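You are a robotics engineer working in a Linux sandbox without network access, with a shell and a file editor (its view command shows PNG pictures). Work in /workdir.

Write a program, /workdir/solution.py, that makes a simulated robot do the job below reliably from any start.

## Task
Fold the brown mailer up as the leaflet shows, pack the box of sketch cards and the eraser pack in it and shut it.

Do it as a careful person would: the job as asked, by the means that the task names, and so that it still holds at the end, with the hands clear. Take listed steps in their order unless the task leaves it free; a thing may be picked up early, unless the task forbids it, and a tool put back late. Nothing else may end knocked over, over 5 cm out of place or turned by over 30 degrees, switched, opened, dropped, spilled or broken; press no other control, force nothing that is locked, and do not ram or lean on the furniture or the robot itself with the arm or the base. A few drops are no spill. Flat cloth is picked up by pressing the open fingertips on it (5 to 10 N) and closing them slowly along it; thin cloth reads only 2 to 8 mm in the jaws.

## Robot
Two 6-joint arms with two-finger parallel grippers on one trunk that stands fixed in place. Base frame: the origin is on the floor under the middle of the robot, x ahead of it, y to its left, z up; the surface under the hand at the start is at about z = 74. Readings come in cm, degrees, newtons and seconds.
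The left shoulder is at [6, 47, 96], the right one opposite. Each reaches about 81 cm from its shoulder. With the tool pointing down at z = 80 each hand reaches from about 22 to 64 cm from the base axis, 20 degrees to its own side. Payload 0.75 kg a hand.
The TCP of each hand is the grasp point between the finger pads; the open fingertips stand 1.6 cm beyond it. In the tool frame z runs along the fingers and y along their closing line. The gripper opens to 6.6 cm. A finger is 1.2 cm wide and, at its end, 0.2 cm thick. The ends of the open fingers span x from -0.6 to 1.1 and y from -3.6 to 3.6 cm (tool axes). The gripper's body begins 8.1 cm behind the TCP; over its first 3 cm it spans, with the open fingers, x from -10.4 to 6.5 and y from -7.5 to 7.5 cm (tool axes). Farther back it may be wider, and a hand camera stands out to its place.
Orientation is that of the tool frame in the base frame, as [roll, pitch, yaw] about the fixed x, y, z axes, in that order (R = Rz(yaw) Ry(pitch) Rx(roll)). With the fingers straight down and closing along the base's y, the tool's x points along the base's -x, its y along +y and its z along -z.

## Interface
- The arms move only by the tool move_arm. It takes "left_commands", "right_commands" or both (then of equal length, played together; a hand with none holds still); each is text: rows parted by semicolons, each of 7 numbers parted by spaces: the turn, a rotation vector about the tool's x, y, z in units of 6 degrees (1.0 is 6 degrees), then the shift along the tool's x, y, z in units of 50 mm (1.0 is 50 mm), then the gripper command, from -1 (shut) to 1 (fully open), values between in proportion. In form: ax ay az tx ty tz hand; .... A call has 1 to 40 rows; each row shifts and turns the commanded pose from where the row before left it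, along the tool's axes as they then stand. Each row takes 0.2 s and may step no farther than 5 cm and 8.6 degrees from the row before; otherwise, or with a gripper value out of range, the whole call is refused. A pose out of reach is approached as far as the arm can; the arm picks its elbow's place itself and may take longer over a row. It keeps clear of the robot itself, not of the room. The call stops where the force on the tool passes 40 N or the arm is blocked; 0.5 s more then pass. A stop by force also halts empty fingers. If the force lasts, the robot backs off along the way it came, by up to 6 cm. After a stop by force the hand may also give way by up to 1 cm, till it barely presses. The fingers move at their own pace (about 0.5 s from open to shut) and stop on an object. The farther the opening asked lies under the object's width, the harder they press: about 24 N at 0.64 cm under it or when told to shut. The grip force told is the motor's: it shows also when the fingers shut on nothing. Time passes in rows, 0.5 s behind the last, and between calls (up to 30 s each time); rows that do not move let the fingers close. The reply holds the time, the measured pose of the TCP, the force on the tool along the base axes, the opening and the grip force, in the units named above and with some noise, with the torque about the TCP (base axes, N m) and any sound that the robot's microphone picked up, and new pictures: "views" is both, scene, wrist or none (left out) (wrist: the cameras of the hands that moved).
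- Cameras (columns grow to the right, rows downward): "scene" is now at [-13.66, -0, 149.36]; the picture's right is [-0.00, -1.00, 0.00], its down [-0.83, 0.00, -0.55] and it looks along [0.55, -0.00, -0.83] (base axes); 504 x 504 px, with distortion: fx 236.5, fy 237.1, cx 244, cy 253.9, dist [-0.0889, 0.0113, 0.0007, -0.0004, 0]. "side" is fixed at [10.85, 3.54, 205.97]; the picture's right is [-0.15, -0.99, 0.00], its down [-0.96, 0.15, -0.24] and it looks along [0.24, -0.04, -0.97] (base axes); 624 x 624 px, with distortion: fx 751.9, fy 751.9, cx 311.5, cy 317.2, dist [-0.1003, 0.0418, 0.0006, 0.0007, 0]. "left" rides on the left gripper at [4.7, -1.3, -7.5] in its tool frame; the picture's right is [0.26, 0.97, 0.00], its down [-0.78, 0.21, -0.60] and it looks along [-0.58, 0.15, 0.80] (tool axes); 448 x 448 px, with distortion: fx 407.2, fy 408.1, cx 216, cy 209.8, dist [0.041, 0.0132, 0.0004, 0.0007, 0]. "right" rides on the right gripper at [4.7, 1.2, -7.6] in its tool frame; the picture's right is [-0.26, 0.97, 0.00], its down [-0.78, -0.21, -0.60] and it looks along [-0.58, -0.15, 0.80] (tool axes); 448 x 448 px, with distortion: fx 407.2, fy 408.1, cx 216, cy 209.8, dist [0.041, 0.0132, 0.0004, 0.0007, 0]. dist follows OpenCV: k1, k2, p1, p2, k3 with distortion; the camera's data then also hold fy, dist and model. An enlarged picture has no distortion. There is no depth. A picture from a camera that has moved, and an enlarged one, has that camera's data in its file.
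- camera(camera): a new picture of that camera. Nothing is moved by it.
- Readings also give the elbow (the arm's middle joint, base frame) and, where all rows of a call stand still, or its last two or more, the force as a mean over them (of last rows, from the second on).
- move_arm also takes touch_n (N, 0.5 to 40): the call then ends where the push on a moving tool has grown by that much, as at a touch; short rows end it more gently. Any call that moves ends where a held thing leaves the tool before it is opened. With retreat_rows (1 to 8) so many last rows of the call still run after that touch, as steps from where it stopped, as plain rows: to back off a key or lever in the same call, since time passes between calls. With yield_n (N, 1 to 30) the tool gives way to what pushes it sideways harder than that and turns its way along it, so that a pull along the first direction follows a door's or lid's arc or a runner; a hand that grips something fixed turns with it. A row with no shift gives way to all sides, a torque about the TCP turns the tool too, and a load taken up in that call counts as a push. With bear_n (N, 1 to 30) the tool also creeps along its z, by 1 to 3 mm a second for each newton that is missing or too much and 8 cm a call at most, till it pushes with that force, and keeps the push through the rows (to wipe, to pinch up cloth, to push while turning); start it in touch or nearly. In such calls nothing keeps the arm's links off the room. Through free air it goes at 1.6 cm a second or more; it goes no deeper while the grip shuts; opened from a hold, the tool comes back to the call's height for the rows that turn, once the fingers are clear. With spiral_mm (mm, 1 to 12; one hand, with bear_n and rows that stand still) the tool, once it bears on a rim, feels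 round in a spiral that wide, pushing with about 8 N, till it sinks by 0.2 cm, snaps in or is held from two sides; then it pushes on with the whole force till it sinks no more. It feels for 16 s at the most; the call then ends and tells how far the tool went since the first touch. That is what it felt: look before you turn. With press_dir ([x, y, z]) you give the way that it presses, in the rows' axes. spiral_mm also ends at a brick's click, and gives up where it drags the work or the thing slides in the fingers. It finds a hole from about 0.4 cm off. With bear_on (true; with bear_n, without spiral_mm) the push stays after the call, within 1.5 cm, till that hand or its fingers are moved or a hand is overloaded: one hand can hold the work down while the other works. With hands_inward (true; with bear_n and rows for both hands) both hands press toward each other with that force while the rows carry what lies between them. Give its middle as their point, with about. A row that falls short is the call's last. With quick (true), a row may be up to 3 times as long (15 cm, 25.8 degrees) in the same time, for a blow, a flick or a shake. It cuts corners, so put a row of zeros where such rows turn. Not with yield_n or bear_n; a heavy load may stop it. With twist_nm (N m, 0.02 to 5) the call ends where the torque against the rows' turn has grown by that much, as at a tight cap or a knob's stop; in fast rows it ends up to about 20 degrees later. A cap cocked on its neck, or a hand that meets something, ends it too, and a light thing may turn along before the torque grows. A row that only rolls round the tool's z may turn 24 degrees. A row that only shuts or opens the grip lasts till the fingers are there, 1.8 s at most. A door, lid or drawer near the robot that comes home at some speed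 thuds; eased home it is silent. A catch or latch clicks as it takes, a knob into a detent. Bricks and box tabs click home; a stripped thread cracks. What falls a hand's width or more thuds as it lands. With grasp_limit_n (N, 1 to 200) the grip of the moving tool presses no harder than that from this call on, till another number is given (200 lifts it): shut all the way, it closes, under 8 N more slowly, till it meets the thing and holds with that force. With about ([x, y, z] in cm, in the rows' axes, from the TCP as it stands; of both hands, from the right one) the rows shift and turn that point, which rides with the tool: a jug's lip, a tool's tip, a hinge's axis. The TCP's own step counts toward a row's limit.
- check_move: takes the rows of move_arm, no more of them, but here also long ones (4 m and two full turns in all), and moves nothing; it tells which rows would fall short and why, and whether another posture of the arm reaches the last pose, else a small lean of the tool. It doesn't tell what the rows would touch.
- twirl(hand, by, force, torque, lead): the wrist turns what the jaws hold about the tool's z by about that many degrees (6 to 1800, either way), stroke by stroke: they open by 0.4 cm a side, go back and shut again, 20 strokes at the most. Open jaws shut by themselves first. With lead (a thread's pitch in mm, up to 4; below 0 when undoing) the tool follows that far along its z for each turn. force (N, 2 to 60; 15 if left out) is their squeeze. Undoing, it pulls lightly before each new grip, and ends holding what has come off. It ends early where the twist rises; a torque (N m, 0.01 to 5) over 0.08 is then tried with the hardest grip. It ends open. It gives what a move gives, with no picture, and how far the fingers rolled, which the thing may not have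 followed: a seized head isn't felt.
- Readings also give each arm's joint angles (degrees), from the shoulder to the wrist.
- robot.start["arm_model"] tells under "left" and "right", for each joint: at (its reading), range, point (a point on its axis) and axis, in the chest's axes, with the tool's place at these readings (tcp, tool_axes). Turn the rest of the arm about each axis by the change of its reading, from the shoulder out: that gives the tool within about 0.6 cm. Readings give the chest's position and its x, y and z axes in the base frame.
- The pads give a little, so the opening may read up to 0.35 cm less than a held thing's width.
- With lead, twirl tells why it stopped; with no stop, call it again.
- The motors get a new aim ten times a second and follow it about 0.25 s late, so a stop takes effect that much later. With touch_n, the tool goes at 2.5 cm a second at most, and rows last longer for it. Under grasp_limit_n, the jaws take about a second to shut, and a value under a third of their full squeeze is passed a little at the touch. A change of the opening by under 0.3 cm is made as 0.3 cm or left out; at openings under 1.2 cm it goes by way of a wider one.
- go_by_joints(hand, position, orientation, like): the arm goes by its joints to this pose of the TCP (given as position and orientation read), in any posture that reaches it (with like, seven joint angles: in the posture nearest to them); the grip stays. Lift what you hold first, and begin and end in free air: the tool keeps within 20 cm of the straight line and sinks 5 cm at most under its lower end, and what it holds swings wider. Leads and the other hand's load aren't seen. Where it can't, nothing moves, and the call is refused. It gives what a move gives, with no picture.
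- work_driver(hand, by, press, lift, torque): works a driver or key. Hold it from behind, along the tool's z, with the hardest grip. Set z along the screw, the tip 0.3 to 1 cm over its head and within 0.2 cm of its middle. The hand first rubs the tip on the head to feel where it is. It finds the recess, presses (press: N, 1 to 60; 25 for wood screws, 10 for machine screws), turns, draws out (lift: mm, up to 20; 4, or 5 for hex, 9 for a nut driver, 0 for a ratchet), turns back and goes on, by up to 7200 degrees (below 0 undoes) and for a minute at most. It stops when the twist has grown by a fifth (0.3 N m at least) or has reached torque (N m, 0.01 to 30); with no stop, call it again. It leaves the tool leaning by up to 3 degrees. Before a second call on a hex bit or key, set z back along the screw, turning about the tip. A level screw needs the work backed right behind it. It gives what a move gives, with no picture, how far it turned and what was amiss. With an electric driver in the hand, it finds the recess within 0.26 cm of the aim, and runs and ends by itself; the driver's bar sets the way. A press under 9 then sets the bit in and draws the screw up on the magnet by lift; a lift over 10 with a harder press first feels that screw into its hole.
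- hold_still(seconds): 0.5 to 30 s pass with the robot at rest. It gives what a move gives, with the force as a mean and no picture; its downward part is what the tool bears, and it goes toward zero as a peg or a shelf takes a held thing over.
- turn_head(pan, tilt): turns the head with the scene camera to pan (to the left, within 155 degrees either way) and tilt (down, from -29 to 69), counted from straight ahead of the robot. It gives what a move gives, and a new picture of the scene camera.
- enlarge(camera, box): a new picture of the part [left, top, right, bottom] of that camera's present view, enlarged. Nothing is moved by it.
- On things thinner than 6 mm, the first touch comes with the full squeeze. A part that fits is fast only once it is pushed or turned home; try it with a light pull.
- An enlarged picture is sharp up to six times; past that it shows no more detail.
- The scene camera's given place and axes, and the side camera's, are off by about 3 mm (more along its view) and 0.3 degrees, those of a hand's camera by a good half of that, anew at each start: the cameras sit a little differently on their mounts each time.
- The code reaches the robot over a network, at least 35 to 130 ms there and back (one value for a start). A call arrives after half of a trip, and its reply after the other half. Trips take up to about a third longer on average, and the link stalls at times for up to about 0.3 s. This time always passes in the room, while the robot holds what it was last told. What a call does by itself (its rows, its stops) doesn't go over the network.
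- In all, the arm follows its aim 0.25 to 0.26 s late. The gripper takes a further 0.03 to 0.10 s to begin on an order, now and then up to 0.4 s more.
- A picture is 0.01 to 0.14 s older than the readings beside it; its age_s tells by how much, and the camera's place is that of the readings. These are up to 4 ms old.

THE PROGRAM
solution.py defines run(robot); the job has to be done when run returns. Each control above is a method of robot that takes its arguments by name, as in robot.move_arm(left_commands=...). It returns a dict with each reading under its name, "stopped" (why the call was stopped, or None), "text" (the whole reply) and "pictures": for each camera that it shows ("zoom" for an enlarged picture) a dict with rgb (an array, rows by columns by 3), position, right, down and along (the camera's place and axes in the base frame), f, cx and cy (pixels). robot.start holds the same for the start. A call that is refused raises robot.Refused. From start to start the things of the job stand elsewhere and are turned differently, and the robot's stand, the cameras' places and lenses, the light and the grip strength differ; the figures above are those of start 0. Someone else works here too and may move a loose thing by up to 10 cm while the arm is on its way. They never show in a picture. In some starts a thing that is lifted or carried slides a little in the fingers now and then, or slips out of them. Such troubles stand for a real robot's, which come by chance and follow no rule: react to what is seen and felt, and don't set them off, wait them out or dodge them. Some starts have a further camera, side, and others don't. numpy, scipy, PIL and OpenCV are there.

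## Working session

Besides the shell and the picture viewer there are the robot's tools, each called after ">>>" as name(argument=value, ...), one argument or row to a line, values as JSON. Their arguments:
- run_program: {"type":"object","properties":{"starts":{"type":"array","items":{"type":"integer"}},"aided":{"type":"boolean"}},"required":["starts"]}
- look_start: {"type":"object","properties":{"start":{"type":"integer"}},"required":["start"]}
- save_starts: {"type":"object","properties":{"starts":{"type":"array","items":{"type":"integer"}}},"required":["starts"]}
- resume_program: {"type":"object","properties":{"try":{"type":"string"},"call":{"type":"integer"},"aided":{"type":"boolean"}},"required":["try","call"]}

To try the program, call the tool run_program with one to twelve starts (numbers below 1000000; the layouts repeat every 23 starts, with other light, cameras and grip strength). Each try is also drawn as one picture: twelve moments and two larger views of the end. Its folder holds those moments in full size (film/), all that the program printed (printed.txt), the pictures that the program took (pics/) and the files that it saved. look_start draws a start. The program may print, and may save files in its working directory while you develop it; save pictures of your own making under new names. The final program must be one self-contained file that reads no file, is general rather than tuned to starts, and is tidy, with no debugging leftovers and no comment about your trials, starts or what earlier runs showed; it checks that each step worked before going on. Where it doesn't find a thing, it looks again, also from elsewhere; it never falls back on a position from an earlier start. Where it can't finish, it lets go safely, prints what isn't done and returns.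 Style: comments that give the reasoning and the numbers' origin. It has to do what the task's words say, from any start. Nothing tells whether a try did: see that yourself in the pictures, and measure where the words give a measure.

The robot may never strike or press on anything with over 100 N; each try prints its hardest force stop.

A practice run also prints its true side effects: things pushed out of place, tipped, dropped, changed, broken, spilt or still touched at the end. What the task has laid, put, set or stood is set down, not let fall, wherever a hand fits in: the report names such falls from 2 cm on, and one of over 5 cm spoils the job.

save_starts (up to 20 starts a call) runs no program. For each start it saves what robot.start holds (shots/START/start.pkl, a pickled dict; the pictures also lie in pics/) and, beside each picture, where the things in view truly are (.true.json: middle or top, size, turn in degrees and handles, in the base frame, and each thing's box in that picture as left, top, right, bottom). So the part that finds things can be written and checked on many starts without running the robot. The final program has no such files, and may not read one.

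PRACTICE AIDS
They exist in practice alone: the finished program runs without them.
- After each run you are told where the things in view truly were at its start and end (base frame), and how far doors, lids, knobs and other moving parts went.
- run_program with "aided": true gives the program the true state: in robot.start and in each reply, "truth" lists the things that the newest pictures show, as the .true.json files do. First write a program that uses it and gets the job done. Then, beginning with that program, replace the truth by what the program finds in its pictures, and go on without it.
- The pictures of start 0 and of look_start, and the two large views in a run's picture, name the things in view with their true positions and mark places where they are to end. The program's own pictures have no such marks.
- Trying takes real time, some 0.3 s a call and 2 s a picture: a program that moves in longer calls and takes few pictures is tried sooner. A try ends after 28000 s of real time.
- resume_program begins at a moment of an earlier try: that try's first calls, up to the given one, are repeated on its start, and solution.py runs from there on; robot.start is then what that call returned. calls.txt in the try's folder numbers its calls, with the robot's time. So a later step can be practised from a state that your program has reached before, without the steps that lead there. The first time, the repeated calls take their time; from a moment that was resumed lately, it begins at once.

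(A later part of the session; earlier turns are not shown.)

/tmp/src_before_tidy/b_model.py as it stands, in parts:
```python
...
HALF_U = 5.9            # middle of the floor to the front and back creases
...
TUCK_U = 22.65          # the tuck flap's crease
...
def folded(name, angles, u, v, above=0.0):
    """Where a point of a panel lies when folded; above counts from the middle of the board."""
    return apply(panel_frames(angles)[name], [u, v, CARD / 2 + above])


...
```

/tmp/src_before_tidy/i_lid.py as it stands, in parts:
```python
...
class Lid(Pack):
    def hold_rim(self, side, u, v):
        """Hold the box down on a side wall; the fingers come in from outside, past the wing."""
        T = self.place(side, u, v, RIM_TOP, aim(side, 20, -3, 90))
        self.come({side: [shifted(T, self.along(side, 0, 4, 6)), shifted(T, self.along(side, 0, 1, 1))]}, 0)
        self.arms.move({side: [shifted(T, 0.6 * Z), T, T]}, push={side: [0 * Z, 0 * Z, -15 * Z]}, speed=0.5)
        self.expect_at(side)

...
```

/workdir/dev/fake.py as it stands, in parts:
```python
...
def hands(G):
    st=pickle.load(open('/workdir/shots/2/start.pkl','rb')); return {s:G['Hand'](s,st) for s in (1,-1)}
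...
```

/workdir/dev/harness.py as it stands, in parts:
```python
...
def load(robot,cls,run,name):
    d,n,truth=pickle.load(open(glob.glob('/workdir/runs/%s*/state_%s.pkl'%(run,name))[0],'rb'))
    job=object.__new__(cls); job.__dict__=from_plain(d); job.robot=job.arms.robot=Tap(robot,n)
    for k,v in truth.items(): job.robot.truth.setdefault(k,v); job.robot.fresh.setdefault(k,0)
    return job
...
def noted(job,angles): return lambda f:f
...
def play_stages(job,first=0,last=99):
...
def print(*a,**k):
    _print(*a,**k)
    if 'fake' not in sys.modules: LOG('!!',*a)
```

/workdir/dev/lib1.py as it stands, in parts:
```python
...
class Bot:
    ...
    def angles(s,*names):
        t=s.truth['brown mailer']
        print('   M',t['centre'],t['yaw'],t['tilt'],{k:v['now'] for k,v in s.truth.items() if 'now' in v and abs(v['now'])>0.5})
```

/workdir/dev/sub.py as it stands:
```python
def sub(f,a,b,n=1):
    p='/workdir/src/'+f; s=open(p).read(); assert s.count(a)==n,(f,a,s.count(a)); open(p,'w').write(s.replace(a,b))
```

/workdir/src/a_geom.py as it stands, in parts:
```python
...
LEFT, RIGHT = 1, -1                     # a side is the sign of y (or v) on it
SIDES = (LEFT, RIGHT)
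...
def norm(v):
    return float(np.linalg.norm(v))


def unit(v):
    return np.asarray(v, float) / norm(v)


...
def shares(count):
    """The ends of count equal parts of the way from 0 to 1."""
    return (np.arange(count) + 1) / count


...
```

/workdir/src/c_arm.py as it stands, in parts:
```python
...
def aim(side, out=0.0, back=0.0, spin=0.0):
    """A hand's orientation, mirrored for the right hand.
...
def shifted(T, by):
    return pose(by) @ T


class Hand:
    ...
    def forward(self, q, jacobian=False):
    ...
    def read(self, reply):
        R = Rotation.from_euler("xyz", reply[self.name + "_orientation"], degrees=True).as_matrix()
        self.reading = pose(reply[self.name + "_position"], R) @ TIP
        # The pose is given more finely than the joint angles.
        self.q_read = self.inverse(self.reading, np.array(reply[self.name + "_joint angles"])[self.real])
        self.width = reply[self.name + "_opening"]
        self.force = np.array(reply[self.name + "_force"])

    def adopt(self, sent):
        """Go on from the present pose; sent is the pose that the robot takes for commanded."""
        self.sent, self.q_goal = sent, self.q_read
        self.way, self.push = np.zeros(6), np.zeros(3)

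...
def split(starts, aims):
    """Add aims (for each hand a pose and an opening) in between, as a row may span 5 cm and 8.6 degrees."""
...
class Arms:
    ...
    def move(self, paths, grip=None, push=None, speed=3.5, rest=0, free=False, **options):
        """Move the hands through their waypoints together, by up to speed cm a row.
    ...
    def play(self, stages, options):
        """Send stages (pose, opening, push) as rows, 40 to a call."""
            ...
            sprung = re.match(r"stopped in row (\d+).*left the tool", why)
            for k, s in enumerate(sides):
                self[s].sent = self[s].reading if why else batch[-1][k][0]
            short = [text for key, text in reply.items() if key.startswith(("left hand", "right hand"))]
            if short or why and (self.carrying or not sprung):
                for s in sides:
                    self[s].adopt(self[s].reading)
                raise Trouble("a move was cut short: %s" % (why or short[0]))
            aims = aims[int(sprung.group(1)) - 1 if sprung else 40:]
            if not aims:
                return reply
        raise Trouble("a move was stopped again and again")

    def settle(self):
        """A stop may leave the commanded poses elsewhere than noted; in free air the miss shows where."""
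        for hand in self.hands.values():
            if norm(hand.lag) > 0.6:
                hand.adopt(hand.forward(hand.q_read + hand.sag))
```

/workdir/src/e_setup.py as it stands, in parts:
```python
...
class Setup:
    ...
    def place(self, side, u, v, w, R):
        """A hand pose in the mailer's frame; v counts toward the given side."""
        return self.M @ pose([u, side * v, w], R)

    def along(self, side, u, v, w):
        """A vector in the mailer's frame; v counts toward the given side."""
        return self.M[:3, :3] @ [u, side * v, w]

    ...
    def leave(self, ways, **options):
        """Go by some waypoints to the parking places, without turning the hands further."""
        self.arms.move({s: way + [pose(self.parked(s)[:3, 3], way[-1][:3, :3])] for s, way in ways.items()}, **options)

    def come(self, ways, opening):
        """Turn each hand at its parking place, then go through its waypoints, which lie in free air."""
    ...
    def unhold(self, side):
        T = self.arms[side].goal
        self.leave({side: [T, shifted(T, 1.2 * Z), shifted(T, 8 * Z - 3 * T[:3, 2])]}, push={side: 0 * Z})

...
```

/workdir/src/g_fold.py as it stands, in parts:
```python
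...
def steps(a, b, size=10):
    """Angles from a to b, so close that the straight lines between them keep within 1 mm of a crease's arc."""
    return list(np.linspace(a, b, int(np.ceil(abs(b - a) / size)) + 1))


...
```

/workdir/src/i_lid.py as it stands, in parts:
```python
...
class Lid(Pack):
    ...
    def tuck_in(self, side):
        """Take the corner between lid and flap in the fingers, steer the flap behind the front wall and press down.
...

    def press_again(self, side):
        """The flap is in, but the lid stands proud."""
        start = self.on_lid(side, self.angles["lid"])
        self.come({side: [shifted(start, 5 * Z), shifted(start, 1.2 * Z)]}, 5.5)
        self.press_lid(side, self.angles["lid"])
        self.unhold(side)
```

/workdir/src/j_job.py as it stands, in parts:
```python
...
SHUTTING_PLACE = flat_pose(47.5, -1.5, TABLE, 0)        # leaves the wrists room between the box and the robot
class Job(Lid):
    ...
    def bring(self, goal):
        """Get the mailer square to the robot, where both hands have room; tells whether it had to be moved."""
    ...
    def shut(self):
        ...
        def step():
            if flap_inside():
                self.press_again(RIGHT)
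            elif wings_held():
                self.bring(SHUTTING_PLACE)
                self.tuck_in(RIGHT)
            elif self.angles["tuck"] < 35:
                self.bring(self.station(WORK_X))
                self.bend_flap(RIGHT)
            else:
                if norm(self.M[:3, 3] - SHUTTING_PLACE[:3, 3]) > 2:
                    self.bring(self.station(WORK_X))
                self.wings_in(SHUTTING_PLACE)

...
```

```bash
cd /workdir && for s in 27 34 29; do echo "== $s"; sed -n '/==== stage 11/,$p' runs/069_start$s/log.txt | grep -v ">> taken" | sed -n '/wings_in/,$p' | cut -c1-200 | head -$([ $s = 27 ] && echo 36 || echo 36) | tail -n +1 | awk -v s=$s 's==27 || /tuck_in|press_lid|LOOK|!!/' ; done
```

```text
== 27
  #329 come:902<wings_in | l 5.6 13.6 16.0 lag 0.2 0.0 0.1 F -4 3 0 o3.51 | r 5.4 -13.6 16.0 lag 0.2 -0.0 0.1 F -5 -2 0 o3.58
  #331 wings_in:1795<shut | l 5.8 11.4 12.8 lag 0.0 -0.1 0.1 F -3 3 1 o3.51 | r 5.6 -11.2 12.9 lag 0.1 -0.0 -0.0 F -5 -3 1 o3.58
  #332 pinch:915<wings_in | l 5.8 11.3 12.9 lag 0.1 -0.0 0.0 F -3 5 1 o0.20 | r 5.8 -11.1 13.0 lag -0.1 -0.1 -0.1 F -5 -3 2 o0.20
  #333 wings_in:1798<shut | l 6.1 11.1 12.9 lag 0.2 0.2 0.0 F -7 3 0 o0.20 | r 6.0 -11.3 13.0 lag 0.1 0.1 -0.1 F -7 -4 2 o0.20
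  #334 wings_in:1799<shut | l 3.2 8.3 13.0 lag 0.0 -0.1 -0.0 F -4 6 3 o0.20 | r 3.3 -8.5 13.1 lag -0.1 0.3 -0.1 F -5 -6 4 o0.20
  #335 wings_in:1804<shut | l -1.9 8.4 7.0 lag 0.1 -0.2 0.0 F -4 6 9 o0.20 | r -2.1 -8.1 7.3 lag 0.3 -0.0 -0.3 F -2 -5 10 o0.21
  #337 wings_in:1806<shut | l -1.9 8.3 6.9 lag -0.0 -0.1 0.2 F -2 4 2 o0.20 | r -2.0 -8.2 7.2 lag 0.1 0.1 -0.1 F -1 -4 4 o0.21
  #338 wings_in:1807<shut | l -1.9 8.1 6.9 lag 0.0 0.1 0.1 F -1 2 1 o1.60 | r -2.0 -8.1 7.1 lag 0.2 -0.1 -0.0 F -1 -2 2 o1.61
  #339 leave:896<wings_in | l -15.4 28.9 30.1 lag -0.1 -0.4 -0.1 F 1 -3 0 o1.60 | r -15.5 -25.6 30.2 lag 0.0 0.1 -0.2 F 1 2 0 o1.61
LOOK #340 t919 (47.36 -1.39 -0.8) err (-0.23 0.01 -0.3) tilt 0 misfit [0.2] lid=30 tuck=40/43 Wgl=80 Wgr=78
  #341 come:902<tuck_in | r 1.2 -1.9 17.2 lag 0.3 -0.1 0.3 F 1 0 1 o4.07
  #343 tuck_in:1846<shut | r 1.2 -1.8 15.9 lag 0.3 -0.2 0.3 F 1 2 5 o4.07
  #344 go:1840<tuck_in | r -2.1 -2.1 11.9 lag 0.0 0.1 0.2 F -0 1 5 o3.84
  #345 come:902<hold_rim | l -0.7 10.2 6.5 lag 0.2 -0.1 0.1 F -5 3 2 o0.00
  #346 hold_rim:933<tuck_in | l -0.5 9.3 5.4 lag -0.0 -0.1 0.2 F -2 1 21 o0.00
  #347 go:1840<tuck_in | r -2.9 -2.2 11.0 lag -0.3 0.2 0.3 F 8 6 1 o5.68
   keys ['stopped', 'text', 't', "right joints allow a turn about the tool's z of", 'chest position', 'chest axes', 'head pan, tilt', 'stopped in row 14 (right hand)', 'truth', 'pictures']
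   >> stopped in row 14 (right hand): the held thing left the tool; the commanded pose is now the measured one
  #349 go:1840<tuck_in | r -2.2 -2.0 10.2 lag 0.1 0.0 -0.1 F -0 0 -1 o3.65
  #350 go:1840<tuck_in | r -2.6 -1.9 8.9 lag -0.3 -0.1 -0.5 F 1 1 4 o3.63
  #351 go:1840<tuck_in | r -3.5 -1.9 6.7 lag 0.1 -0.1 0.0 F -0 0 4 o3.77
  #352 tuck_in:1854<shut | r -4.6 -2.1 7.1 lag 0.1 0.1 0.1 F -3 -4 2 o5.52
  #353 press_lid:1862<tuck_in | r -4.9 -2.0 5.6 lag -0.2 0.0 -0.4 F -6 -6 11 o5.49
  #355 leave:896<unhold | l -16.1 28.4 31.9 lag 0.4 -0.2 -1.9 F 3 -1 1 o0.00
  #356 leave:896<unhold | r -15.1 -25.8 30.8 lag 0.1 -0.0 -0.8 F 2 2 2 o5.50
LOOK #357 t982 (48.83 -1.27 0.4) err (-0.17 -0.03 -0.2) tilt 0 misfit [0.0] lid=80 tuck=18/47 Wgl=87 Wgr=85/88
  #358 come:902<tuck_in | r -4.3 -1.8 9.3 lag -0.0 -0.2 -0.5 F -3 -2 1 o4.20
  #360 tuck_in:1846<shut | r -4.1 -1.7 8.0 lag -0.2 -0.3 -0.4 F 0 0 4 o4.19
  #361 go:1840<tuck_in | r -4.3 -1.7 7.3 lag 0.0 -0.3 -0.1 F 5 6 0 o4.20
  #362 come:902<hold_rim | l 0.7 9.0 10.1 lag -1.2 1.1 -3.5 F -5 4 1 o0.00
!! Looking again, as the left hand did not get where it was meant to.
  #363 withdraw:954<shut | l 1.5 8.2 13.3 lag -0.8 0.8 -3.1 F 3 -2 -1 o0.99
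  #364 withdraw:954<shut | l 0.6 11.1 18.4 lag -0.5 0.3 -2.8 F 5 -4 -1 o0.99
  #365 withdraw:954<shut | l 0.4 11.4 22.8 lag -0.3 0.0 -2.8 F -0 0 -3 o0.99
  #366 leave:896<withdraw | l -17.0 28.7 31.7 lag 0.4 -0.3 -1.7 F 2 -1 2 o0.99
  #367 withdraw:954<shut | r -4.2 -1.8 7.4 lag -0.0 -0.0 -0.0 F 1 1 -2 o5.21
== 34
LOOK #325 t864 (47.50 -1.53 0.5) err (-0.15 -0.08 -0.2) tilt 0 misfit [1.3] lid=30 tuck=44 Wgl=84 Wgr=84
  #326 come:902<tuck_in | r 0.6 -2.0 17.0 lag 0.3 -0.0 0.2 F 1 1 2 o4.07
  #328 tuck_in:1846<shut | r 0.6 -1.9 15.5 lag 0.4 -0.1 0.4 F -1 -0 6 o4.07
  #329 go:1840<tuck_in | r -3.0 -2.1 11.0 lag 0.6 0.1 0.8 F -4 -2 4 o3.80
  #331 hold_rim:933<tuck_in | l -0.4 9.2 5.5 lag -0.1 -0.1 0.1 F -0 -0 22 o0.00
  #332 go:1840<tuck_in | r -3.3 -2.2 10.4 lag -0.3 0.2 0.4 F 6 5 2 o5.54
  #333 go:1840<tuck_in | r -2.6 -2.1 9.5 lag 0.2 0.1 0.3 F 0 2 2 o3.53
  #334 go:1840<tuck_in | r -3.4 -2.1 7.6 lag 0.2 0.1 0.5 F -2 1 6 o3.57
  #335 go:1840<tuck_in | r -3.6 -2.1 6.8 lag 0.0 0.1 -0.4 F -8 -10 19 o3.78
  #336 tuck_in:1854<shut | r -3.7 -2.8 6.5 lag -1.1 0.8 0.4 F 2 -3 6 o5.46
  #337 press_lid:1862<tuck_in | r -3.5 -2.6 6.0 lag -1.8 0.6 -1.1 F -1 -7 21 o5.42
!! Looking again, as the right hand did not get where it was meant to.
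LOOK #347 t924 (46.83 -1.65 -2.2) err (-0.09 0.06 -0.0) tilt 0 misfit [0.0] lid=82 tuck=96 Wgl=79/88 Wgr=82/88
  #350 press_lid:1862<press_again | r -5.4 -2.0 4.8 lag 0.1 0.0 0.1 F -5 -6 15 o5.52
LOOK #353 t952 (47.09 -1.45 -2.2) err (-0.09 -0.02 0.2) tilt 0 misfit [0.2] lid=92 tuck=82 Wgl=79/89 Wgr=86/89
== 29
LOOK #307 t814 (47.36 -1.54 0.9) err (-0.26 0.03 -0.1) tilt 0 misfit [0.1] lid=27 tuck=50 Wgl=80 Wgr=80
  #308 come:902<tuck_in | r 1.5 -2.4 17.0 lag 0.0 0.4 0.4 F -3 -3 0 o3.97
  #310 tuck_in:1846<shut | r 1.6 -2.2 16.0 lag -0.1 0.2 0.2 F 0 1 5 o3.95
  #311 go:1840<tuck_in | r -2.1 -2.4 11.4 lag -0.2 0.4 0.3 F -2 -0 3 o3.72
  #313 hold_rim:933<tuck_in | l -0.6 9.2 5.5 lag 0.1 -0.1 0.1 F -2 1 20 o0.00
  #314 go:1840<tuck_in | r -3.0 -2.4 10.5 lag -0.3 0.4 0.2 F 6 5 0 o5.36
  #315 go:1840<tuck_in | r -2.4 -2.3 9.9 lag 0.0 0.3 0.1 F 1 3 2 o3.78
  #316 go:1840<tuck_in | r -3.2 -2.3 7.9 lag 0.1 0.3 0.2 F -2 0 4 o3.70
  #317 go:1840<tuck_in | r -3.6 -2.3 6.7 lag 0.1 0.3 -0.2 F -6 -5 15 o3.69
  #318 tuck_in:1854<shut | r -4.1 -2.9 6.5 lag -0.6 0.9 0.5 F -1 -4 4 o5.59
  #319 press_lid:1862<tuck_in | r -4.9 -2.9 4.8 lag -0.3 0.9 0.2 F -7 -7 12 o5.55
LOOK #323 t874 (47.36 -1.50 -0.8) err (-0.17 0.01 0.3) tilt 0 misfit [0.0] lid=93 tuck=90 Inl=102 Wgl=84 Wgr=66/89
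!! all done, t=874
```

View /workdir/runs/069_start27/film.png

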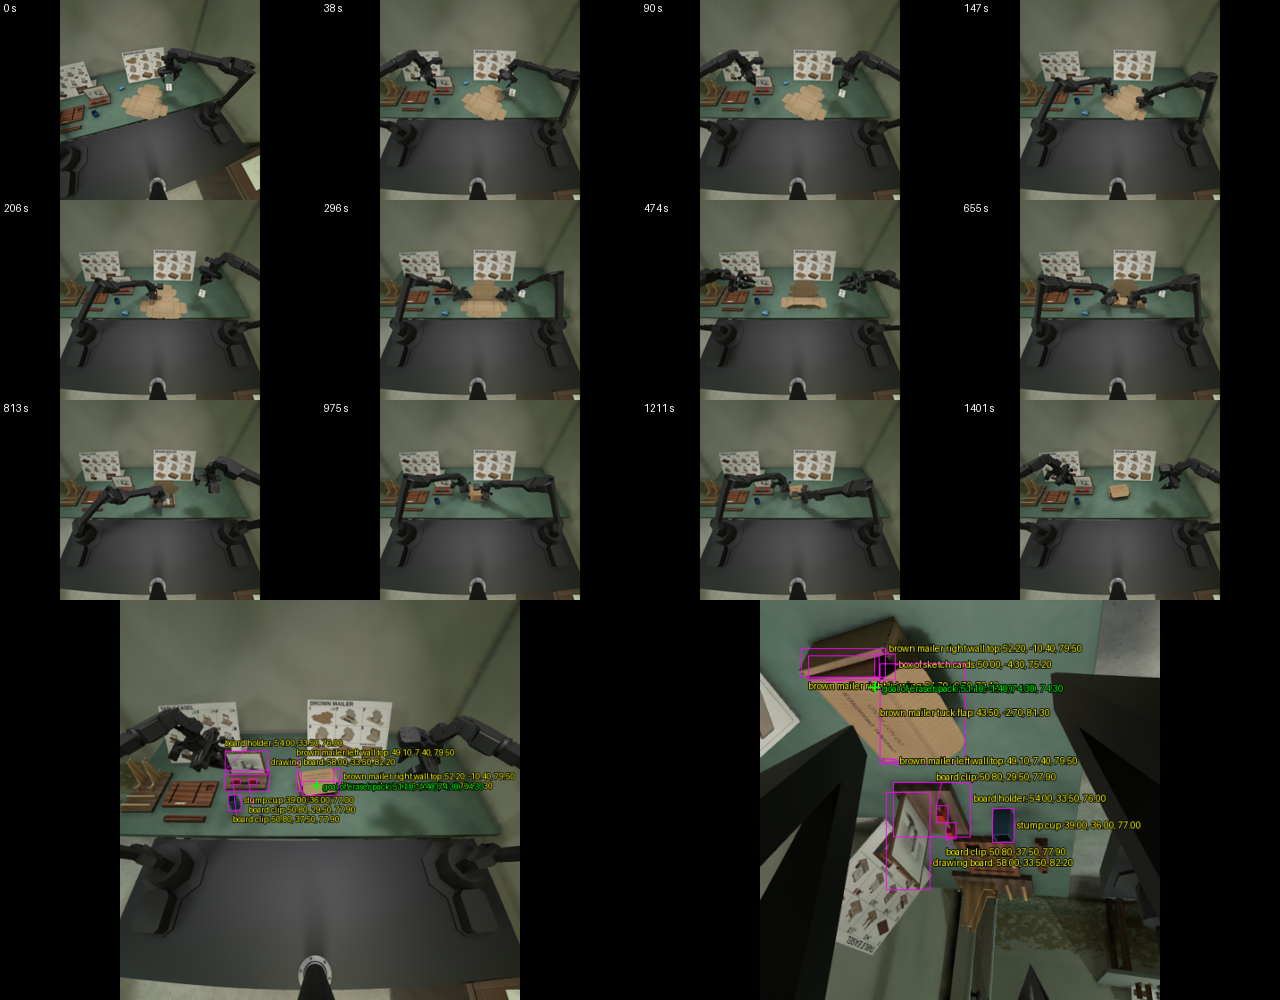

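```bash
cd /workdir && python3 - <<'EOF'
import glob,re
for f in sorted(glob.glob('runs/0[3-6]*/log.txt')):
    L=open(f).read().split('\n')
    for k,l in enumerate(L):
        if '>> stopped' in l:
            nxt=[x for x in L[k+1:k+3] if x.startswith('  #')]
            un=[x for x in L[k+1:k+30] if 'unhold' in x or 'withdraw' in x][:2]
            print(f[5:16],re.sub(r'; the comm.*| \(the read.*','',l)[17:75],'|',(nxt[0].split('|')[0].strip() if nxt else ''),'||',' ; '.join(re.sub(r'.*?\| (\w) .*?lag (\S+ \S+ \S+).*',r'\1 \2',u)+' '+u.split()[1].split('<')[-1] for u in un))
EOF
```

```text
035_start2/ row 5 (right hand): the force on the tool passed its limit |  || 
045_start2/ row 4 (right hand): the held thing left the tool |  || 
049_start2/ row 14 (right hand): the held thing left the tool |  || 
050_start2/ row 14 (right hand): the held thing left the tool | #328 r at [-2.25 -2.19 11.69] lag [-0.1   0.19  0.13] F [0.42 2.1  3.7 ] o 3.63 w60 || 
057_start1/ row 8 (right hand): the force on the tool passed its limit | #156 raise_wall:1257<stand_wall || r -0.2 -0.1 -0.3 stand_wall ; r 0.1 0.0 0.1 stand_wall
057_start1/ row 14 (right hand): the held thing left the tool | #376 go:1681<tuck_in || l 0.3 0.5 -0.0 unhold ; r 1.0 0.2 0.4 unhold
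058_start10 row 9 (right hand): the force on the tool passed its limit | #115 raise_wall:1256<stand_wall || r -0.1 0.2 -0.3 stand_wall ; r 0.4 0.5 0.1 stand_wall
058_start10 row 14 (right hand): the held thing left the tool | #328 go:1691<tuck_in || l -0.0 -0.1 -0.4 unhold ; r 0.6 0.3 -0.1 unhold
058_start8/ row 6 (right hand): the held thing left the tool | #30 set_aside:1571<clear_away || r -0.1 0.0 0.0 clear_away ; r -0.0 -0.0 -0.3 clear_away
058_start9/ row 14 (right hand): the held thing left the tool | #304 go:1691<tuck_in || l -0.1 -0.0 -0.6 unhold ; r 0.3 -0.0 -0.5 unhold
061_start25 row 19 (right hand): the held thing left the tool | #258 pack:1694<pack_item || r -0.1 -0.1 -0.5 withdraw ; r -0.3 -0.3 -0.6 pack_item
061_start33 row 14 (right hand): the held thing left the tool |  || l 0.1 0.1 -0.5 unhold ; r -0.3 0.0 -0.5 unhold
061_start33 row 1 (right hand): the held thing left the tool | #306 go:1804<tuck_in || l 0.1 0.1 -0.5 unhold ; r -0.3 0.0 -0.5 unhold
061_start4/ row 14 (right hand): the held thing left the tool |  || l -0.1 -0.0 -0.6 unhold ; r 0.5 0.1 -0.5 unhold
061_start4/ row 1 (right hand): the held thing left the tool | #338 go:1804<tuck_in || l -0.1 -0.0 -0.6 unhold ; r 0.5 0.1 -0.5 unhold
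067_start23 row 14 (right hand): the force on the tool passed its limi | #281 come:902<hold || r -0.1 0.0 -0.1 pack_item ; r 0.1 0.2 -0.1 pack_item
069_start27 row 14 (right hand): the held thing left the tool | #349 go:1840<tuck_in || l 0.4 -0.2 -1.9 unhold ; r 0.1 -0.0 -0.8 unhold
069_start31 row 14 (right hand): the held thing left the tool | #320 go:1840<tuck_in || l -0.2 0.3 -0.4 unhold ; r 0.4 0.1 -0.9 unhold
```

```bash
cd /workdir && sed -n 340,357p runs/069_start27/calls.txt; for d in runs/069_* runs/061_*; do echo -n "$d $(grep -c 'left the tool' $d/log.txt): "; sed -n '/==== stage 11/,$p' $d/log.txt | grep -A12 -m1 'hold_rim:.*<tuck_in' | grep -E "hold_rim|unhold \| l" | sed -E 's/.*\| l //' | tr '\n' '|'; echo; done
cat > solution.py <<'EOF'
def run(robot):
    def show(r):
        print({k:r[k] for k in r if k.startswith('left_') and k[5:] in('position','force','orientation')}, r.get('stopped'))
        print([(t['name'],t.get('centre'),t.get('now')) for t in r.get('truth',[]) if t['name'] in('brown mailer','brown mailer lid','brown mailer tuck flap')])
    show(robot.start); print(robot.start['text'][:1500])
    show(robot.hold_still(seconds=1))
    show(robot.enlarge(camera='scene',box=[190,150,310,270]))
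EOF
```

```text
340 918.9 s enlarge
341 929.7 s move_arm
342 929.8 s enlarge
343 931.5 s move_arm
344 934.9 s move_arm
345 942.6 s move_arm
346 944.8 s move_arm
347 946.3 s move_arm
348 951.0 s move_arm
349 951.9 s move_arm
350 953.9 s move_arm
351 956.0 s move_arm
352 957.8 s move_arm
353 960.3 s move_arm
354 974.9 s hold_still
355 978.6 s move_arm
356 982.2 s move_arm
357 982.4 s enlarge
runs/069_start26 0: -0.5 9.1 5.6 lag 0.0 0.0 0.0 F -2 -0 18 o0.00|-16.1 28.2 30.4 lag 0.1 0.1 -0.4 F 3 -2 1 o0.00|
runs/069_start27 1: -0.5 9.3 5.4 lag -0.0 -0.1 0.2 F -2 1 21 o0.00|-16.1 28.4 31.9 lag 0.4 -0.2 -1.9 F 3 -1 1 o0.00|
runs/069_start29 0: -0.6 9.2 5.5 lag 0.1 -0.1 0.1 F -2 1 20 o0.00|-14.7 28.7 30.6 lag -0.2 0.0 -0.6 F 4 -2 1 o0.00|
runs/069_start31 1: -0.4 9.3 5.6 lag -0.1 -0.1 -0.0 F -2 2 20 o0.00|-15.0 28.2 30.4 lag -0.2 0.3 -0.4 F 2 -2 1 o0.00|
runs/069_start32 0: -0.6 9.3 5.5 lag 0.1 -0.2 0.1 F 1 -1 21 o0.00|-15.5 28.6 30.8 lag -0.4 -0.2 -0.8 F 2 -2 1 o0.00|
runs/069_start34 0: -0.4 9.2 5.5 lag -0.1 -0.1 0.1 F -0 -0 22 o0.00|
runs/069_start46 0: -0.5 9.4 5.4 lag 0.0 -0.2 0.2 F -1 1 20 o0.00|-15.1 28.6 30.7 lag -0.3 -0.2 -0.7 F 2 -2 2 o0.00|
runs/069_start47 0: -0.5 9.3 5.5 lag 0.0 -0.2 0.1 F -1 1 22 o0.00|-15.2 29.1 30.4 lag -0.0 -0.3 -0.4 F 2 -1 2 o0.00|
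runs/061_start23 0: -0.5 9.3 5.6 lag 0.0 -0.1 0.0 F -3 2 20 o0.00|-15.4 28.6 30.4 lag -0.1 -0.1 -0.4 F 2 -2 2 o0.00|
runs/061_start24 0: -0.5 9.3 5.6 lag 0.0 -0.2 0.0 F 2 -1 21 o0.00|-15.3 28.6 30.3 lag -0.1 0.2 -0.3 F 3 -1 2 o0.00|
runs/061_start25 2: -0.6 9.2 5.6 lag 0.1 -0.1 0.0 F -4 3 22 o0.00|-14.6 29.0 30.4 lag -0.2 -0.2 -0.4 F 4 -2 2 o0.00|
runs/061_start28 0: -0.4 9.2 5.6 lag -0.1 -0.0 0.0 F 2 -1 21 o0.00|-15.4 28.6 29.9 lag 0.1 -0.1 0.1 F 3 -2 2 o0.00|
runs/061_start30 0: -0.3 9.2 5.4 lag -0.2 -0.1 0.2 F -4 3 20 o0.00|-15.7 28.8 30.5 lag 0.1 -0.3 -0.5 F 3 -3 2 o0.00|
runs/061_start33 2: -0.4 9.4 5.5 lag -0.1 -0.3 0.1 F -3 2 21 o0.00|-16.0 28.3 30.5 lag 0.1 0.1 -0.5 F 3 -1 2 o0.00|
runs/061_start4 2: -0.4 9.3 5.4 lag -0.1 -0.1 0.2 F 0 1 21 o0.00|-15.5 28.6 30.6 lag -0.1 -0.0 -0.6 F 2 -2 1 o0.00|
runs/061_start50 0: -0.5 9.2 5.5 lag 0.0 -0.1 0.1 F -1 -0 19 o0.00|-15.8 28.4 30.4 lag 0.1 -0.2 -0.4 F 3 -2 1 o0.00|
```

>>> resume_program(
  try="069_start27",
  call=348,
  aided=true,
)

```text
start 27: the program ran to its end; ended at 953 s after 2 calls; force stops 0; side effects: mailer lid is still touched; mailer flap is still touched; picture: runs/070_start27/film.png
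truly, at the start (base frame, cm): brown mailer middle [35.9, -5.5, 74.1], turned -121.0 degrees; box of sketch cards middle [50.4, -34.3, 74.9], turned 160.0 degrees; brown mailer inside top [36.2, -5.7, 74.3], turned -121.0 degrees; eraser pack middle [63.7, 12.1, 74.9], turned 114.0 degrees; pencil ledge middle [31.5, 58.0, 75.1], turned -90.0 degrees; easel base middle [45.5, 60.0, 75.0], turned -90.0 degrees; cross rail middle [37.5, 84.5, 76.2], turned -90.0 degrees; easel side middle [52.5, 80.5, 82.1], turned -90.0 degrees; cross rail middle [42.5, 84.5, 76.2], turned -90.0 degrees; brown mailer right back ear middle [37.2, -19.8, 74.1], turned to 0.0 degrees (shut 90.0, open 0.0); brown mailer right inner wall middle [26.7, -20.9, 74.1], turned to 0.0 degrees (shut 90.0, open 0.0); brown mailer right wall top middle [28.2, -18.4, 74.1], turned to 0.0 degrees (shut 90.0, open 0.0); brown mailer right outer wall middle [29.8, -15.8, 74.1], turned to -0.0 degrees (shut 90.0, open 0.0); slotted rack middle [47.5, 84.5, 74.9], turned -90.0 degrees; brown mailer right lid wing middle [45.4, -23.0, 74.1], turned to 0.0 degrees (shut 90.0, open 0.0); easel side middle [52.5, 88.5, 82.1], turned -90.0 degrees
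truly, at the end (base frame, cm): brown mailer middle [47.9, -1.7, 74.1], turned -91.0 degrees; box of sketch cards middle [47.1, -4.3, 75.2], turned 180.0 degrees; brown mailer inside top [48.3, -1.7, 74.3], turned -91.0 degrees; eraser pack middle [47.8, 1.9, 75.2], turned -1.0 degrees; brown mailer left lid wing middle [48.0, 6.6, 81.4], turned to 87.5 degrees (shut 90.0, open 0.0); brown mailer left wall top middle [48.1, 7.3, 79.5], turned to 87.5 degrees (shut 90.0, open 0.0); brown mailer tuck flap middle [43.8, -1.6, 84.0], turned to 110.1 degrees (shut 90.0, open 0.0); brown mailer left outer wall middle [48.1, 7.6, 76.8], turned to 89.5 degrees (shut 90.0, open 0.0); brown mailer left inner wall middle [48.1, 6.9, 76.9], turned to 91.7 degrees (shut 90.0, open 0.0); brown mailer left front ear middle [44.8, 7.4, 76.7], turned to 89.5 degrees (shut 90.0, open 0.0); brown mailer lid middle [49.1, -1.7, 82.9], turned to 52.7 degrees (shut 90.0, open 0.0); brown mailer left back ear middle [51.3, 7.2, 76.6], turned to 89.5 degrees (shut 90.0, open 0.0); brown mailer right lid wing middle [47.6, -10.0, 81.4], turned to 87.5 degrees (shut 90.0, open 0.0); brown mailer front wall middle [42.0, -1.6, 76.8], turned to 90.0 degrees (shut 90.0, open 0.0); brown mailer right wall top middle [47.7, -10.7, 79.5], turned to 87.7 degrees (shut 90.0, open 0.0); brown mailer right front ear middle [44.4, -10.6, 76.7], turned to 89.5 degrees (shut 90.0, open 0.0)
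truly, parts that move: brown mailer right back ear turns from 90 (shut) to 0 (open) degrees: 0 at the start, -47.9 to 172 on the way, 89.5 at the end; brown mailer right inner wall turns from 90 (shut) to 0 (open) degrees: 0 at the start, 0 to 110.6 on the way, 91.5 at the end; brown mailer right wall top turns from 90 (shut) to 0 (open) degrees: 0 at the start, 0 to 99 on the way, 87.7 at the end; brown mailer right outer wall turns from 90 (shut) to 0 (open) degrees: -0 at the start, -0 to 90.5 on the way, 89.4 at the end; brown mailer right lid wing turns from 90 (shut) to 0 (open) degrees: 0 at the start, 0 to 87.5 on the way, 87.5 at the end; brown mailer right front ear turns from 90 (shut) to 0 (open) degrees: -0 at the start, -45.8 to 172 on the way, 89.5 at the end; brown mailer back wall turns from 90 (shut) to 0 (open) degrees: -0 at the start, -0 to 153.6 on the way, 90.3 at the end; brown mailer left front ear turns from 90 (shut) to 0 (open) degrees: -0 at the start, -46 to 172 on the way, 89.5 at the end
{'left_position': [46.69, 7.97, 80.74], 'left_orientation': [-174.6, -18.4, -94.5], 'left_force': [-1.7, 3.0, -0.1]} stopped in row 14 (right hand): the held thing left the tool; the commanded pose is now the measured one
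[('brown mailer', [47.9, -1.7, 74.1], None), ('brown mailer tuck flap', [43.8, -1.6, 84.0], 110.6), ('brown mailer lid', [49.0, -1.7, 82.9], 52.6)]
t: 951.0
left_position: [46.69, 7.97, 80.74]
left_orientation: [-174.6, -18.4, -94.5]
left_force: [-1.7, 3.0, -0.1]
left_torque: [-0.02, -0.02, 0.05]
left_opening: 0.0
left_finger_force: 23.5
left_joint angles: [39.7, 42.8, 0.0, 75.8, 16.0, 47.2, 116.5]
left_elbow: [25.0, 31.21, 114.0]
right_position: [44.82, -4.78, 85.31]
right_orientation: [-158.4, 13.1, -86.1]
right_force: [1.3, 0.5, 1.5]
right_torque: [-0.11, 0.0, -0.01]
right_opening: 3.67
right_finger_force: 2.1
right_joint angles: [49.7, 35.8, 0.0, 80.8, -10.6, 39.7, -34.9]
right_elbow: [20.5, -29.9, 116.81]
right joints allow a turn about the tool's z of: [210.0, -140.0]
chest position: [-0.0, -0.01, 96.0]
chest axes: [[1.0, 0.0, 0.0001], [0.0, 1.0, 0.0001], [-0.0001, -0.0001, 1.0]]
head pan, tilt: [0.0, 54.1]
stopped in row 14 (right hand): the held thing left the tool; the commanded pose is now the measured one
{'left_position': [46.69, 7.96, 80.75], 'left_orientation': [-174.6, -18.4, -94.5], 'left_force': [-1.0, 2.2, -0.4]} None
[('brown mailer', [47.9, -1.7, 74.1], None), ('brown mailer tuck flap', [43.8, -1.6, 84.0], 110.1), ('brown mailer lid', [49.1, -1.7, 82.9], 52.7)]
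{} None
[('brown mailer', [47.9, -1.7, 74.1], None), ('brown mailer tuck flap', [43.8, -1.6, 84.0], 110.1), ('brown mailer lid', [49.1, -1.7, 82.9], 52.7)]
```

```bash
cd /workdir && cat >> dev/harness.py <<'EOF'

def load_at(robot,cls,run,name,n):
    """the job as it was after the look that ended at call n"""
    job=load(robot,cls,run,name); f=open(glob.glob('/workdir/runs/%s*/data2.pkl'%run)[0],'rb')
    while True:
        r=pickle.load(f)
        if r['kind']=='look' and r['n']==n: break
    job.M,job.angles=r['M'],r['angles']; job.robot.n=n
    s=job.robot._r.hold_still(seconds=0.5)
    for h in job.arms.hands.values(): h.read(s); h.opening=h.width; h.adopt(h.forward(h.q_read+h.sag))
    return job
EOF
python3 - <<'EOF'
exec(open('dev/sub.py').read())
sub('c_arm.py','''            aims = aims[int(sprung.group(1)) - 1 if sprung else 40:]
''','''            for s in set(SIDES) - set(sides) if sprung else ():
                self.renew_hold(s)
            aims = aims[int(sprung.group(1)) - 1 if sprung else 40:]
''')
sub('c_arm.py','''    def settle(self):''','''    def renew_hold(self, side):
        """A stop may also take the push off a hand that stands still; a firm one shows above the joints' friction."""
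        hand, push = self[side], self[side].push
        if norm(push) > 10 and -hand.force @ unit(push) < 0.5 * norm(push):
            hand.sent = hand.reading
            self.play({side: [(hand.goal, hand.opening, f * push) for f in shares(3)]}, {})

    def settle(self):''')
sub('i_lid.py','''    def press_again(self, side):''','''    def raise_lid(self, side):
        """The flap has come down outside the front wall: hook the shut fingers under its edge and lift the lid by it.

        The flap straightens under the load; the wings' friction keeps the lid where it is left.
        """
        top, R = 46, aim(side, 50, 0, 0)

        @noted(self, lambda lid, *more: {"lid": lid, "tuck": 10})
        def at(lid, v=5.5):
            """Leaning as they do, the fingers meet the flap's edge 2.5 cm above their tips."""
            u, _, w = folded("tuck", {**self.angles, "lid": lid, "tuck": 10}, TUCK_U + 2.4, 0)
            return self.place(side, u, v, w - 2.5, R)

        under = self.place(side, -HALF_U - 2, 5.5, 2.5, R)
        self.hold_rim(-side, -0.5, 9.15)
        self.come({side: [shifted(under, self.along(side, 0, 7, 9)), shifted(under, self.along(side, 0, 5, 1))]}, 0)
        self.arms.move({side: [under] + [at(a) for a in steps(max(80, self.angles["lid"]), top, 7)]}, speed=0.6)
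        self.leave({side: [at(top + 12, 10), at(top + 12, 13)]}, speed=1.5)
        self.unhold(-side)
        self.angles.update({"lid": top + 4, "tuck": 45})

    def press_again(self, side):''')
sub('j_job.py','''                self.bring(SHUTTING_PLACE)
                self.tuck_in(RIGHT)
''','''                self.bring(SHUTTING_PLACE)
                # Beyond 62 degrees the flap can no longer swing in over the front wall.
                (self.raise_lid if self.angles["lid"] > 62 else self.tuck_in)(RIGHT)
''')
EOF
dev/mk.sh <<'EOF'
class J(Logged,Job): pass
def run(robot):
    job=load_at(robot,J,'069_start27','s10',372); WATCH.update({'raise_lid','tuck_in'}); play_stages(job,11,11)
EOF
```

```text
(no output)
```

>>> resume_program(
  try="069_start27",
  call=372,
  aided=true,
)

```text
start 27: the program ran to its end; ended at 1508 s after 187 calls; force stops 0; side effects: none; picture: runs/071_start27/film.png
truly, at the start (base frame, cm): brown mailer middle [35.9, -5.5, 74.1], turned -121.0 degrees; box of sketch cards middle [50.4, -34.3, 74.9], turned 160.0 degrees; brown mailer inside top [36.2, -5.7, 74.3], turned -121.0 degrees; eraser pack middle [63.7, 12.1, 74.9], turned 114.0 degrees; pencil ledge middle [31.5, 58.0, 75.1], turned -90.0 degrees; easel base middle [45.5, 60.0, 75.0], turned -90.0 degrees; cross rail middle [37.5, 84.5, 76.2], turned -90.0 degrees; easel side middle [52.5, 80.5, 82.1], turned -90.0 degrees; cross rail middle [42.5, 84.5, 76.2], turned -90.0 degrees; brown mailer right back ear middle [37.2, -19.8, 74.1], turned to 0.0 degrees (shut 90.0, open 0.0); brown mailer right inner wall middle [26.7, -20.9, 74.1], turned to 0.0 degrees (shut 90.0, open 0.0); brown mailer right wall top middle [28.2, -18.4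, 74.1], turned to 0.0 degrees (shut 90.0, open 0.0); brown mailer right outer wall middle [29.8, -15.8, 74.1], turned to -0.0 degrees (shut 90.0, open 0.0); slotted rack middle [47.5, 84.5, 74.9], turned -90.0 degrees; brown mailer right lid wing middle [45.4, -23.0, 74.1], turned to 0.0 degrees (shut 90.0, open 0.0); easel side middle [52.5, 88.5, 82.1], turned -90.0 degrees
truly, at the end (base frame, cm): brown mailer middle [48.9, -2.0, 74.1], turned -91.0 degrees; box of sketch cards middle [48.0, -4.4, 75.2], turned 180.0 degrees; brown mailer inside top [49.3, -2.0, 74.3], turned -91.0 degrees; eraser pack middle [48.7, 2.0, 75.2], turned -1.0 degrees; stump cup middle [39.0, 36.0, 77.0], turned -80.0 degrees; board clip middle [50.8, 29.5, 77.9], turned -90.0 degrees; brown mailer right lid wing middle [49.6, -10.5, 83.2], turned to 83.3 degrees (shut 90.0, open 0.0); brown mailer tuck flap middle [45.9, -2.0, 89.4], turned to 39.5 degrees (shut 90.0, open 0.0); board clip middle [50.8, 37.5, 77.9], turned -90.0 degrees; drawing board middle [58.0, 33.5, 82.2], turned -90.0 degrees; brown mailer right wall top middle [48.6, -11.0, 79.5], turned to 87.7 degrees (shut 90.0, open 0.0); brown mailer left lid wing middle [50.0, 6.4, 83.2], turned to 83.3 degrees (shut 90.0, open 0.0); brown mailer left wall top middle [49.1, 7.0, 79.5], turned to 87.8 degrees (shut 90.0, open 0.0); brown mailer right outer wall middle [48.6, -11.4, 76.8], turned to 89.4 degrees (shut 90.0, open 0.0); brown mailer right inner wall middle [48.7, -10.7, 76.9], turned to 91.5 degrees (shut 90.0, open 0.0); board holder middle [54.0, 33.5, 76.0], turned -90.0 degrees
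truly, parts that move: brown mailer right back ear turns from 90 (shut) to 0 (open) degrees: 0 at the start, 0 to 0 on the way, 0 at the end; brown mailer right inner wall turns from 90 (shut) to 0 (open) degrees: 0 at the start, 0 to 91.5 on the way, 91.5 at the end; brown mailer right wall top turns from 90 (shut) to 0 (open) degrees: 0 at the start, 0 to 87.7 on the way, 87.7 at the end; brown mailer right outer wall turns from 90 (shut) to 0 (open) degrees: -0 at the start, -0 to 90.6 on the way, 89.4 at the end; brown mailer right lid wing turns from 90 (shut) to 0 (open) degrees: 0 at the start, 0 to 88.8 on the way, 83.3 at the end; brown mailer left lid wing turns from 90 (shut) to 0 (open) degrees: 87.5 at the start, 82.2 to 88.8 on the way, 83.3 at the end; brown mailer left wall top turns from 90 (shut) to 0 (open) degrees: 87.5 at the start, 87.5 to 87.8 on the way, 87.8 at the end; brown mailer tuck flap turns from 90 (shut) to 0 (open) degrees: 110.6 at the start, 21.5 to 110.6 on the way, 39.5 at the end
NOT DONE: a step did not work in 9 tries
```

```bash
cd /workdir && cat > dev/lid.sh <<'EOF'
#!/bin/bash
grep -v -E ">> taken|keys" $(ls /workdir/runs/$1*/log.txt) | sed -E 's/ (FE|BE|In|Ou|Rm|OUu|Ou[a-z]|Rm[a-z]|In[a-z]|FE[a-z]|BE[a-z]|Ou[a-z]+|front|back)[a-z]*=-?[0-9]+\??//g' | cut -c1-170
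EOF
chmod +x dev/lid.sh; dev/lid.sh 071 | head -60
```

```text
==== stage 11
  #373 come:911<hold_rim | l -0.5 9.9 6.2 lag 0.0 0.3 0.4 F -4 4 2 o0.00
  #375 hold_rim:942<raise_lid | l -0.4 9.1 5.5 lag -0.1 0.1 0.1 F -2 1 24 o0.00
T#376  [49.1, -1.6, 74.1] 0.0 tilt 0 Wgr=88 Wgl=88 lid=78 tuck=48
  #377 come:911<raise_lid | r -7.6 -10.8 3.1 lag -0.3 0.3 0.4 F -3 -2 2 o0.00
  #378 raise_lid:1893<shut | r -3.8 -6.0 11.5 lag -0.1 0.5 0.9 F -1 -2 -4 o0.00
T#379  [49.1, -1.6, 74.2] 0.0 tilt 1 Wgr=83 Wgl=86 lid=34 tuck=48
  #380 leave:905<raise_lid | r -17.1 -25.4 30.2 lag 0.1 -0.3 -0.2 F 1 1 -2 o0.00
  #381 leave:905<unhold | l -16.6 28.2 30.2 lag -0.1 0.2 -0.2 F 2 -2 2 o0.00
LOOK #382 t1051 (48.91 -1.58 -0.4) err (-0.22 -0.05 -0.1) tilt 0 misfit [0.0] lid=35 tuck=52/48 Wgl=86/82 Wgr=86/82
  #383 come:911<tuck_in | r 0.5 -2.0 15.8 lag 0.0 0.0 0.8 F 0 1 2 o3.95
  #385 tuck_in:1855<shut | r 0.2 -1.9 14.7 lag 0.3 -0.1 0.7 F 0 1 6 o3.98
T#386  [49.3, -1.8, 74.1] -1.0 tilt 0 Wgr=84 Wgl=84 lid=36 tuck=73
  #387 go:1849<tuck_in | r -2.2 -2.2 11.0 lag 0.2 0.2 1.0 F 1 1 2 o3.68
T#388  [50.0, -1.9, 74.1] 1.0 tilt 0 Wgr=88 Wgl=88 lid=57 tuck=66
  #389 come:911<hold_rim | l -0.5 9.9 6.3 lag 0.0 0.3 0.3 F -4 4 1 o0.00
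  #390 hold_rim:942<tuck_in | l -0.2 9.1 5.5 lag -0.3 0.0 0.1 F -1 1 22 o0.00
T#391  [50.0, -1.9, 74.1] 1.0 tilt 0 Wgr=88 Wgl=88 lid=58 tuck=66
  #392 go:1849<tuck_in | r -2.8 -2.4 9.9 lag -0.2 0.4 1.0 F 7 4 -0 o5.29
T#393  [50.0, -1.9, 74.1] 1.0 tilt 0 Wgr=88 Wgl=88 lid=60 tuck=61
  #394 go:1849<tuck_in | r -2.3 -2.4 9.3 lag 0.3 0.4 0.9 F 1 4 1 o3.67
T#395  [50.0, -1.9, 74.1] 1.0 tilt 0 Wgr=88? Wgl=88 lid=62 tuck=100
  #396 go:1849<tuck_in | r -3.5 -2.3 7.3 lag 0.5 0.3 1.1 F 0 3 2 o3.67
T#397  [50.0, -1.9, 74.1] 1.0 tilt 0 Wgr=88? Wgl=88 lid=74 tuck=88
  #398 go:1849<tuck_in | r -4.2 -2.4 5.7 lag 0.8 0.4 1.1 F -1 0 6 o3.72
T#399  [50.0, -1.9, 74.1] 1.0 tilt 0 Wgr=88? Wgl=88 lid=81 tuck=80
  #400 tuck_in:1863<shut | r -5.0 -2.7 5.8 lag 0.5 0.7 1.4 F -4 -5 3 o5.53
T#401  [50.0, -1.9, 74.1] 1.0 tilt 0 Wgr=88 Wgl=88 lid=82 tuck=60
  #402 press_lid:1871<tuck_in | r -5.0 -2.7 5.4 lag -0.1 0.7 -0.2 F -11 -12 21 o5.46
T#403  [50.0, -1.9, 74.1] 1.0 tilt 0 Wgr=89? Wgl=89 lid=88 tuck=28
  #405 leave:905<unhold | l -17.0 28.3 30.2 lag -0.1 0.2 -0.2 F 2 -2 1 o0.00
  #406 leave:905<unhold | r -17.0 -25.3 30.1 lag 0.2 -0.3 -0.1 F 2 2 2 o5.52
LOOK #407 t1110 (49.94 -1.20 1.3) err (-0.25 0.03 -0.2) tilt 0 misfit [0.0] lid=80 tuck=19/40 Wgl=83/88 Wgr=87
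  #409 come:911<drag | l -2.3 9.4 6.4 lag -0.2 -0.1 0.2 F -4 3 1 o0.00 | r -2.6 -9.7 6.2 lag 0.1 0.3 0.4 F -4 -2 1 o0.00
  #411 drag:1303<bring | l -2.4 9.0 5.5 lag -0.1 0.0 0.1 F -4 4 11 o0.00 | r -2.5 -9.2 5.6 lag -0.0 0.2 0.0 F -5 -4 12 o0.00
  #412 drag:1305<bring | l -4.1 9.4 5.4 lag -0.7 -0.6 0.2 F 5 -1 3 o0.00 | r -4.7 -9.9 5.4 lag -0.4 0.7 0.2 F 7 2 3 o0.00
  #413 drag:1309<bring | l -4.1 9.4 5.4 lag -1.1 -1.2 0.2 F 4 2 4 o0.00 | r -4.8 -10.0 5.3 lag -0.8 1.3 0.3 F 7 0 3 o0.00
  #414 drag:1309<bring | l -4.3 9.3 5.4 lag -1.5 -1.7 0.2 F -2 8 7 o0.00 | r -4.8 -9.8 5.3 lag -1.1 1.8 0.3 F 2 -4 6 o0.00
  #415 leave:905<drag | l -17.4 28.5 30.2 lag 0.0 0.1 -0.2 F 2 -2 0 o0.00 | r -18.6 -25.1 30.3 lag 0.1 -0.3 -0.3 F 3 1 2 o0.00
LOOK #416 t1136 (48.50 -1.40 0.5) err (-0.14 -0.00 -0.4) tilt 0 misfit [0.0] tuck=16/40
  #417 come:911<hold_rim | l -0.5 10.0 6.6 lag 0.0 0.2 0.0 F -4 4 2 o0.00
  #419 hold_rim:942<raise_lid | l -0.5 9.2 5.5 lag -0.0 -0.0 0.1 F -0 1 21 o0.00
T#420  [48.7, -1.7, 74.1] 0.0 tilt 0 Wgr=88 Wgl=89 lid=73 tuck=40
  #421 come:911<raise_lid | r -7.8 -10.8 3.4 lag -0.1 0.3 0.1 F -3 -2 2 o0.00
  #422 raise_lid:1893<shut | r -3.9 -5.8 11.7 lag 0.0 0.3 0.8 F -1 -1 -4 o0.00
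T#423  [48.8, -1.7, 74.3] 0.0 tilt 1 Wgr=84 Wgl=86 lid=36 tuck=40
  #424 leave:905<raise_lid | r -16.9 -25.1 30.2 lag 0.2 -0.4 -0.2 F 0 0 -4 o0.00
  #425 leave:905<unhold | l -16.3 28.5 30.2 lag 0.0 0.1 -0.2 F 2 -2 2 o0.00
LOOK #426 t1165 (48.54 -1.57 -0.3) err (-0.28 -0.03 -0.0) tilt 0 misfit [0.0] lid=35 tuck=44/40 Wgl=86 Wgr=86
  #427 come:911<tuck_in | r 0.2 -1.9 16.1 lag 0.2 -0.1 0.4 F 1 0 2 o4.00
  #429 tuck_in:1855<shut | r -0.1 -1.8 14.7 lag 0.4 -0.2 0.7 F 1 2 4 o4.02
T#430  [48.9, -1.9, 74.1] -1.0 tilt 0 Wgr=84 Wgl=84 lid=37 tuck=68
  #431 go:1849<tuck_in | r -2.5 -2.1 11.0 lag 0.3 0.1 0.9 F -1 -0 2 o3.72
T#432  [49.4, -1.9, 74.1] 0.0 tilt 0 Wgr=88 Wgl=88 lid=58 tuck=60
  #433 come:911<hold_rim | l -0.5 10.1 6.5 lag 0.0 0.0 0.1 F -5 4 1 o0.00
  #434 hold_rim:942<tuck_in | l -0.5 9.3 5.4 lag -0.0 -0.1 0.2 F -1 -0 20 o0.00
T#435  [49.4, -1.9, 74.1] 0.0 tilt 0 Wgr=88 Wgl=88 lid=58 tuck=60
  #436 go:1849<tuck_in | r -3.2 -2.3 10.2 lag -0.2 0.3 0.7 F 7 5 -0 o5.52
T#437  [49.4, -1.9, 74.1] 0.0 tilt 0 Wgr=88 Wgl=88 lid=60 tuck=54
  #438 go:1849<tuck_in | r -2.6 -2.3 9.3 lag 0.4 0.3 0.7 F 2 4 -0 o3.60
```

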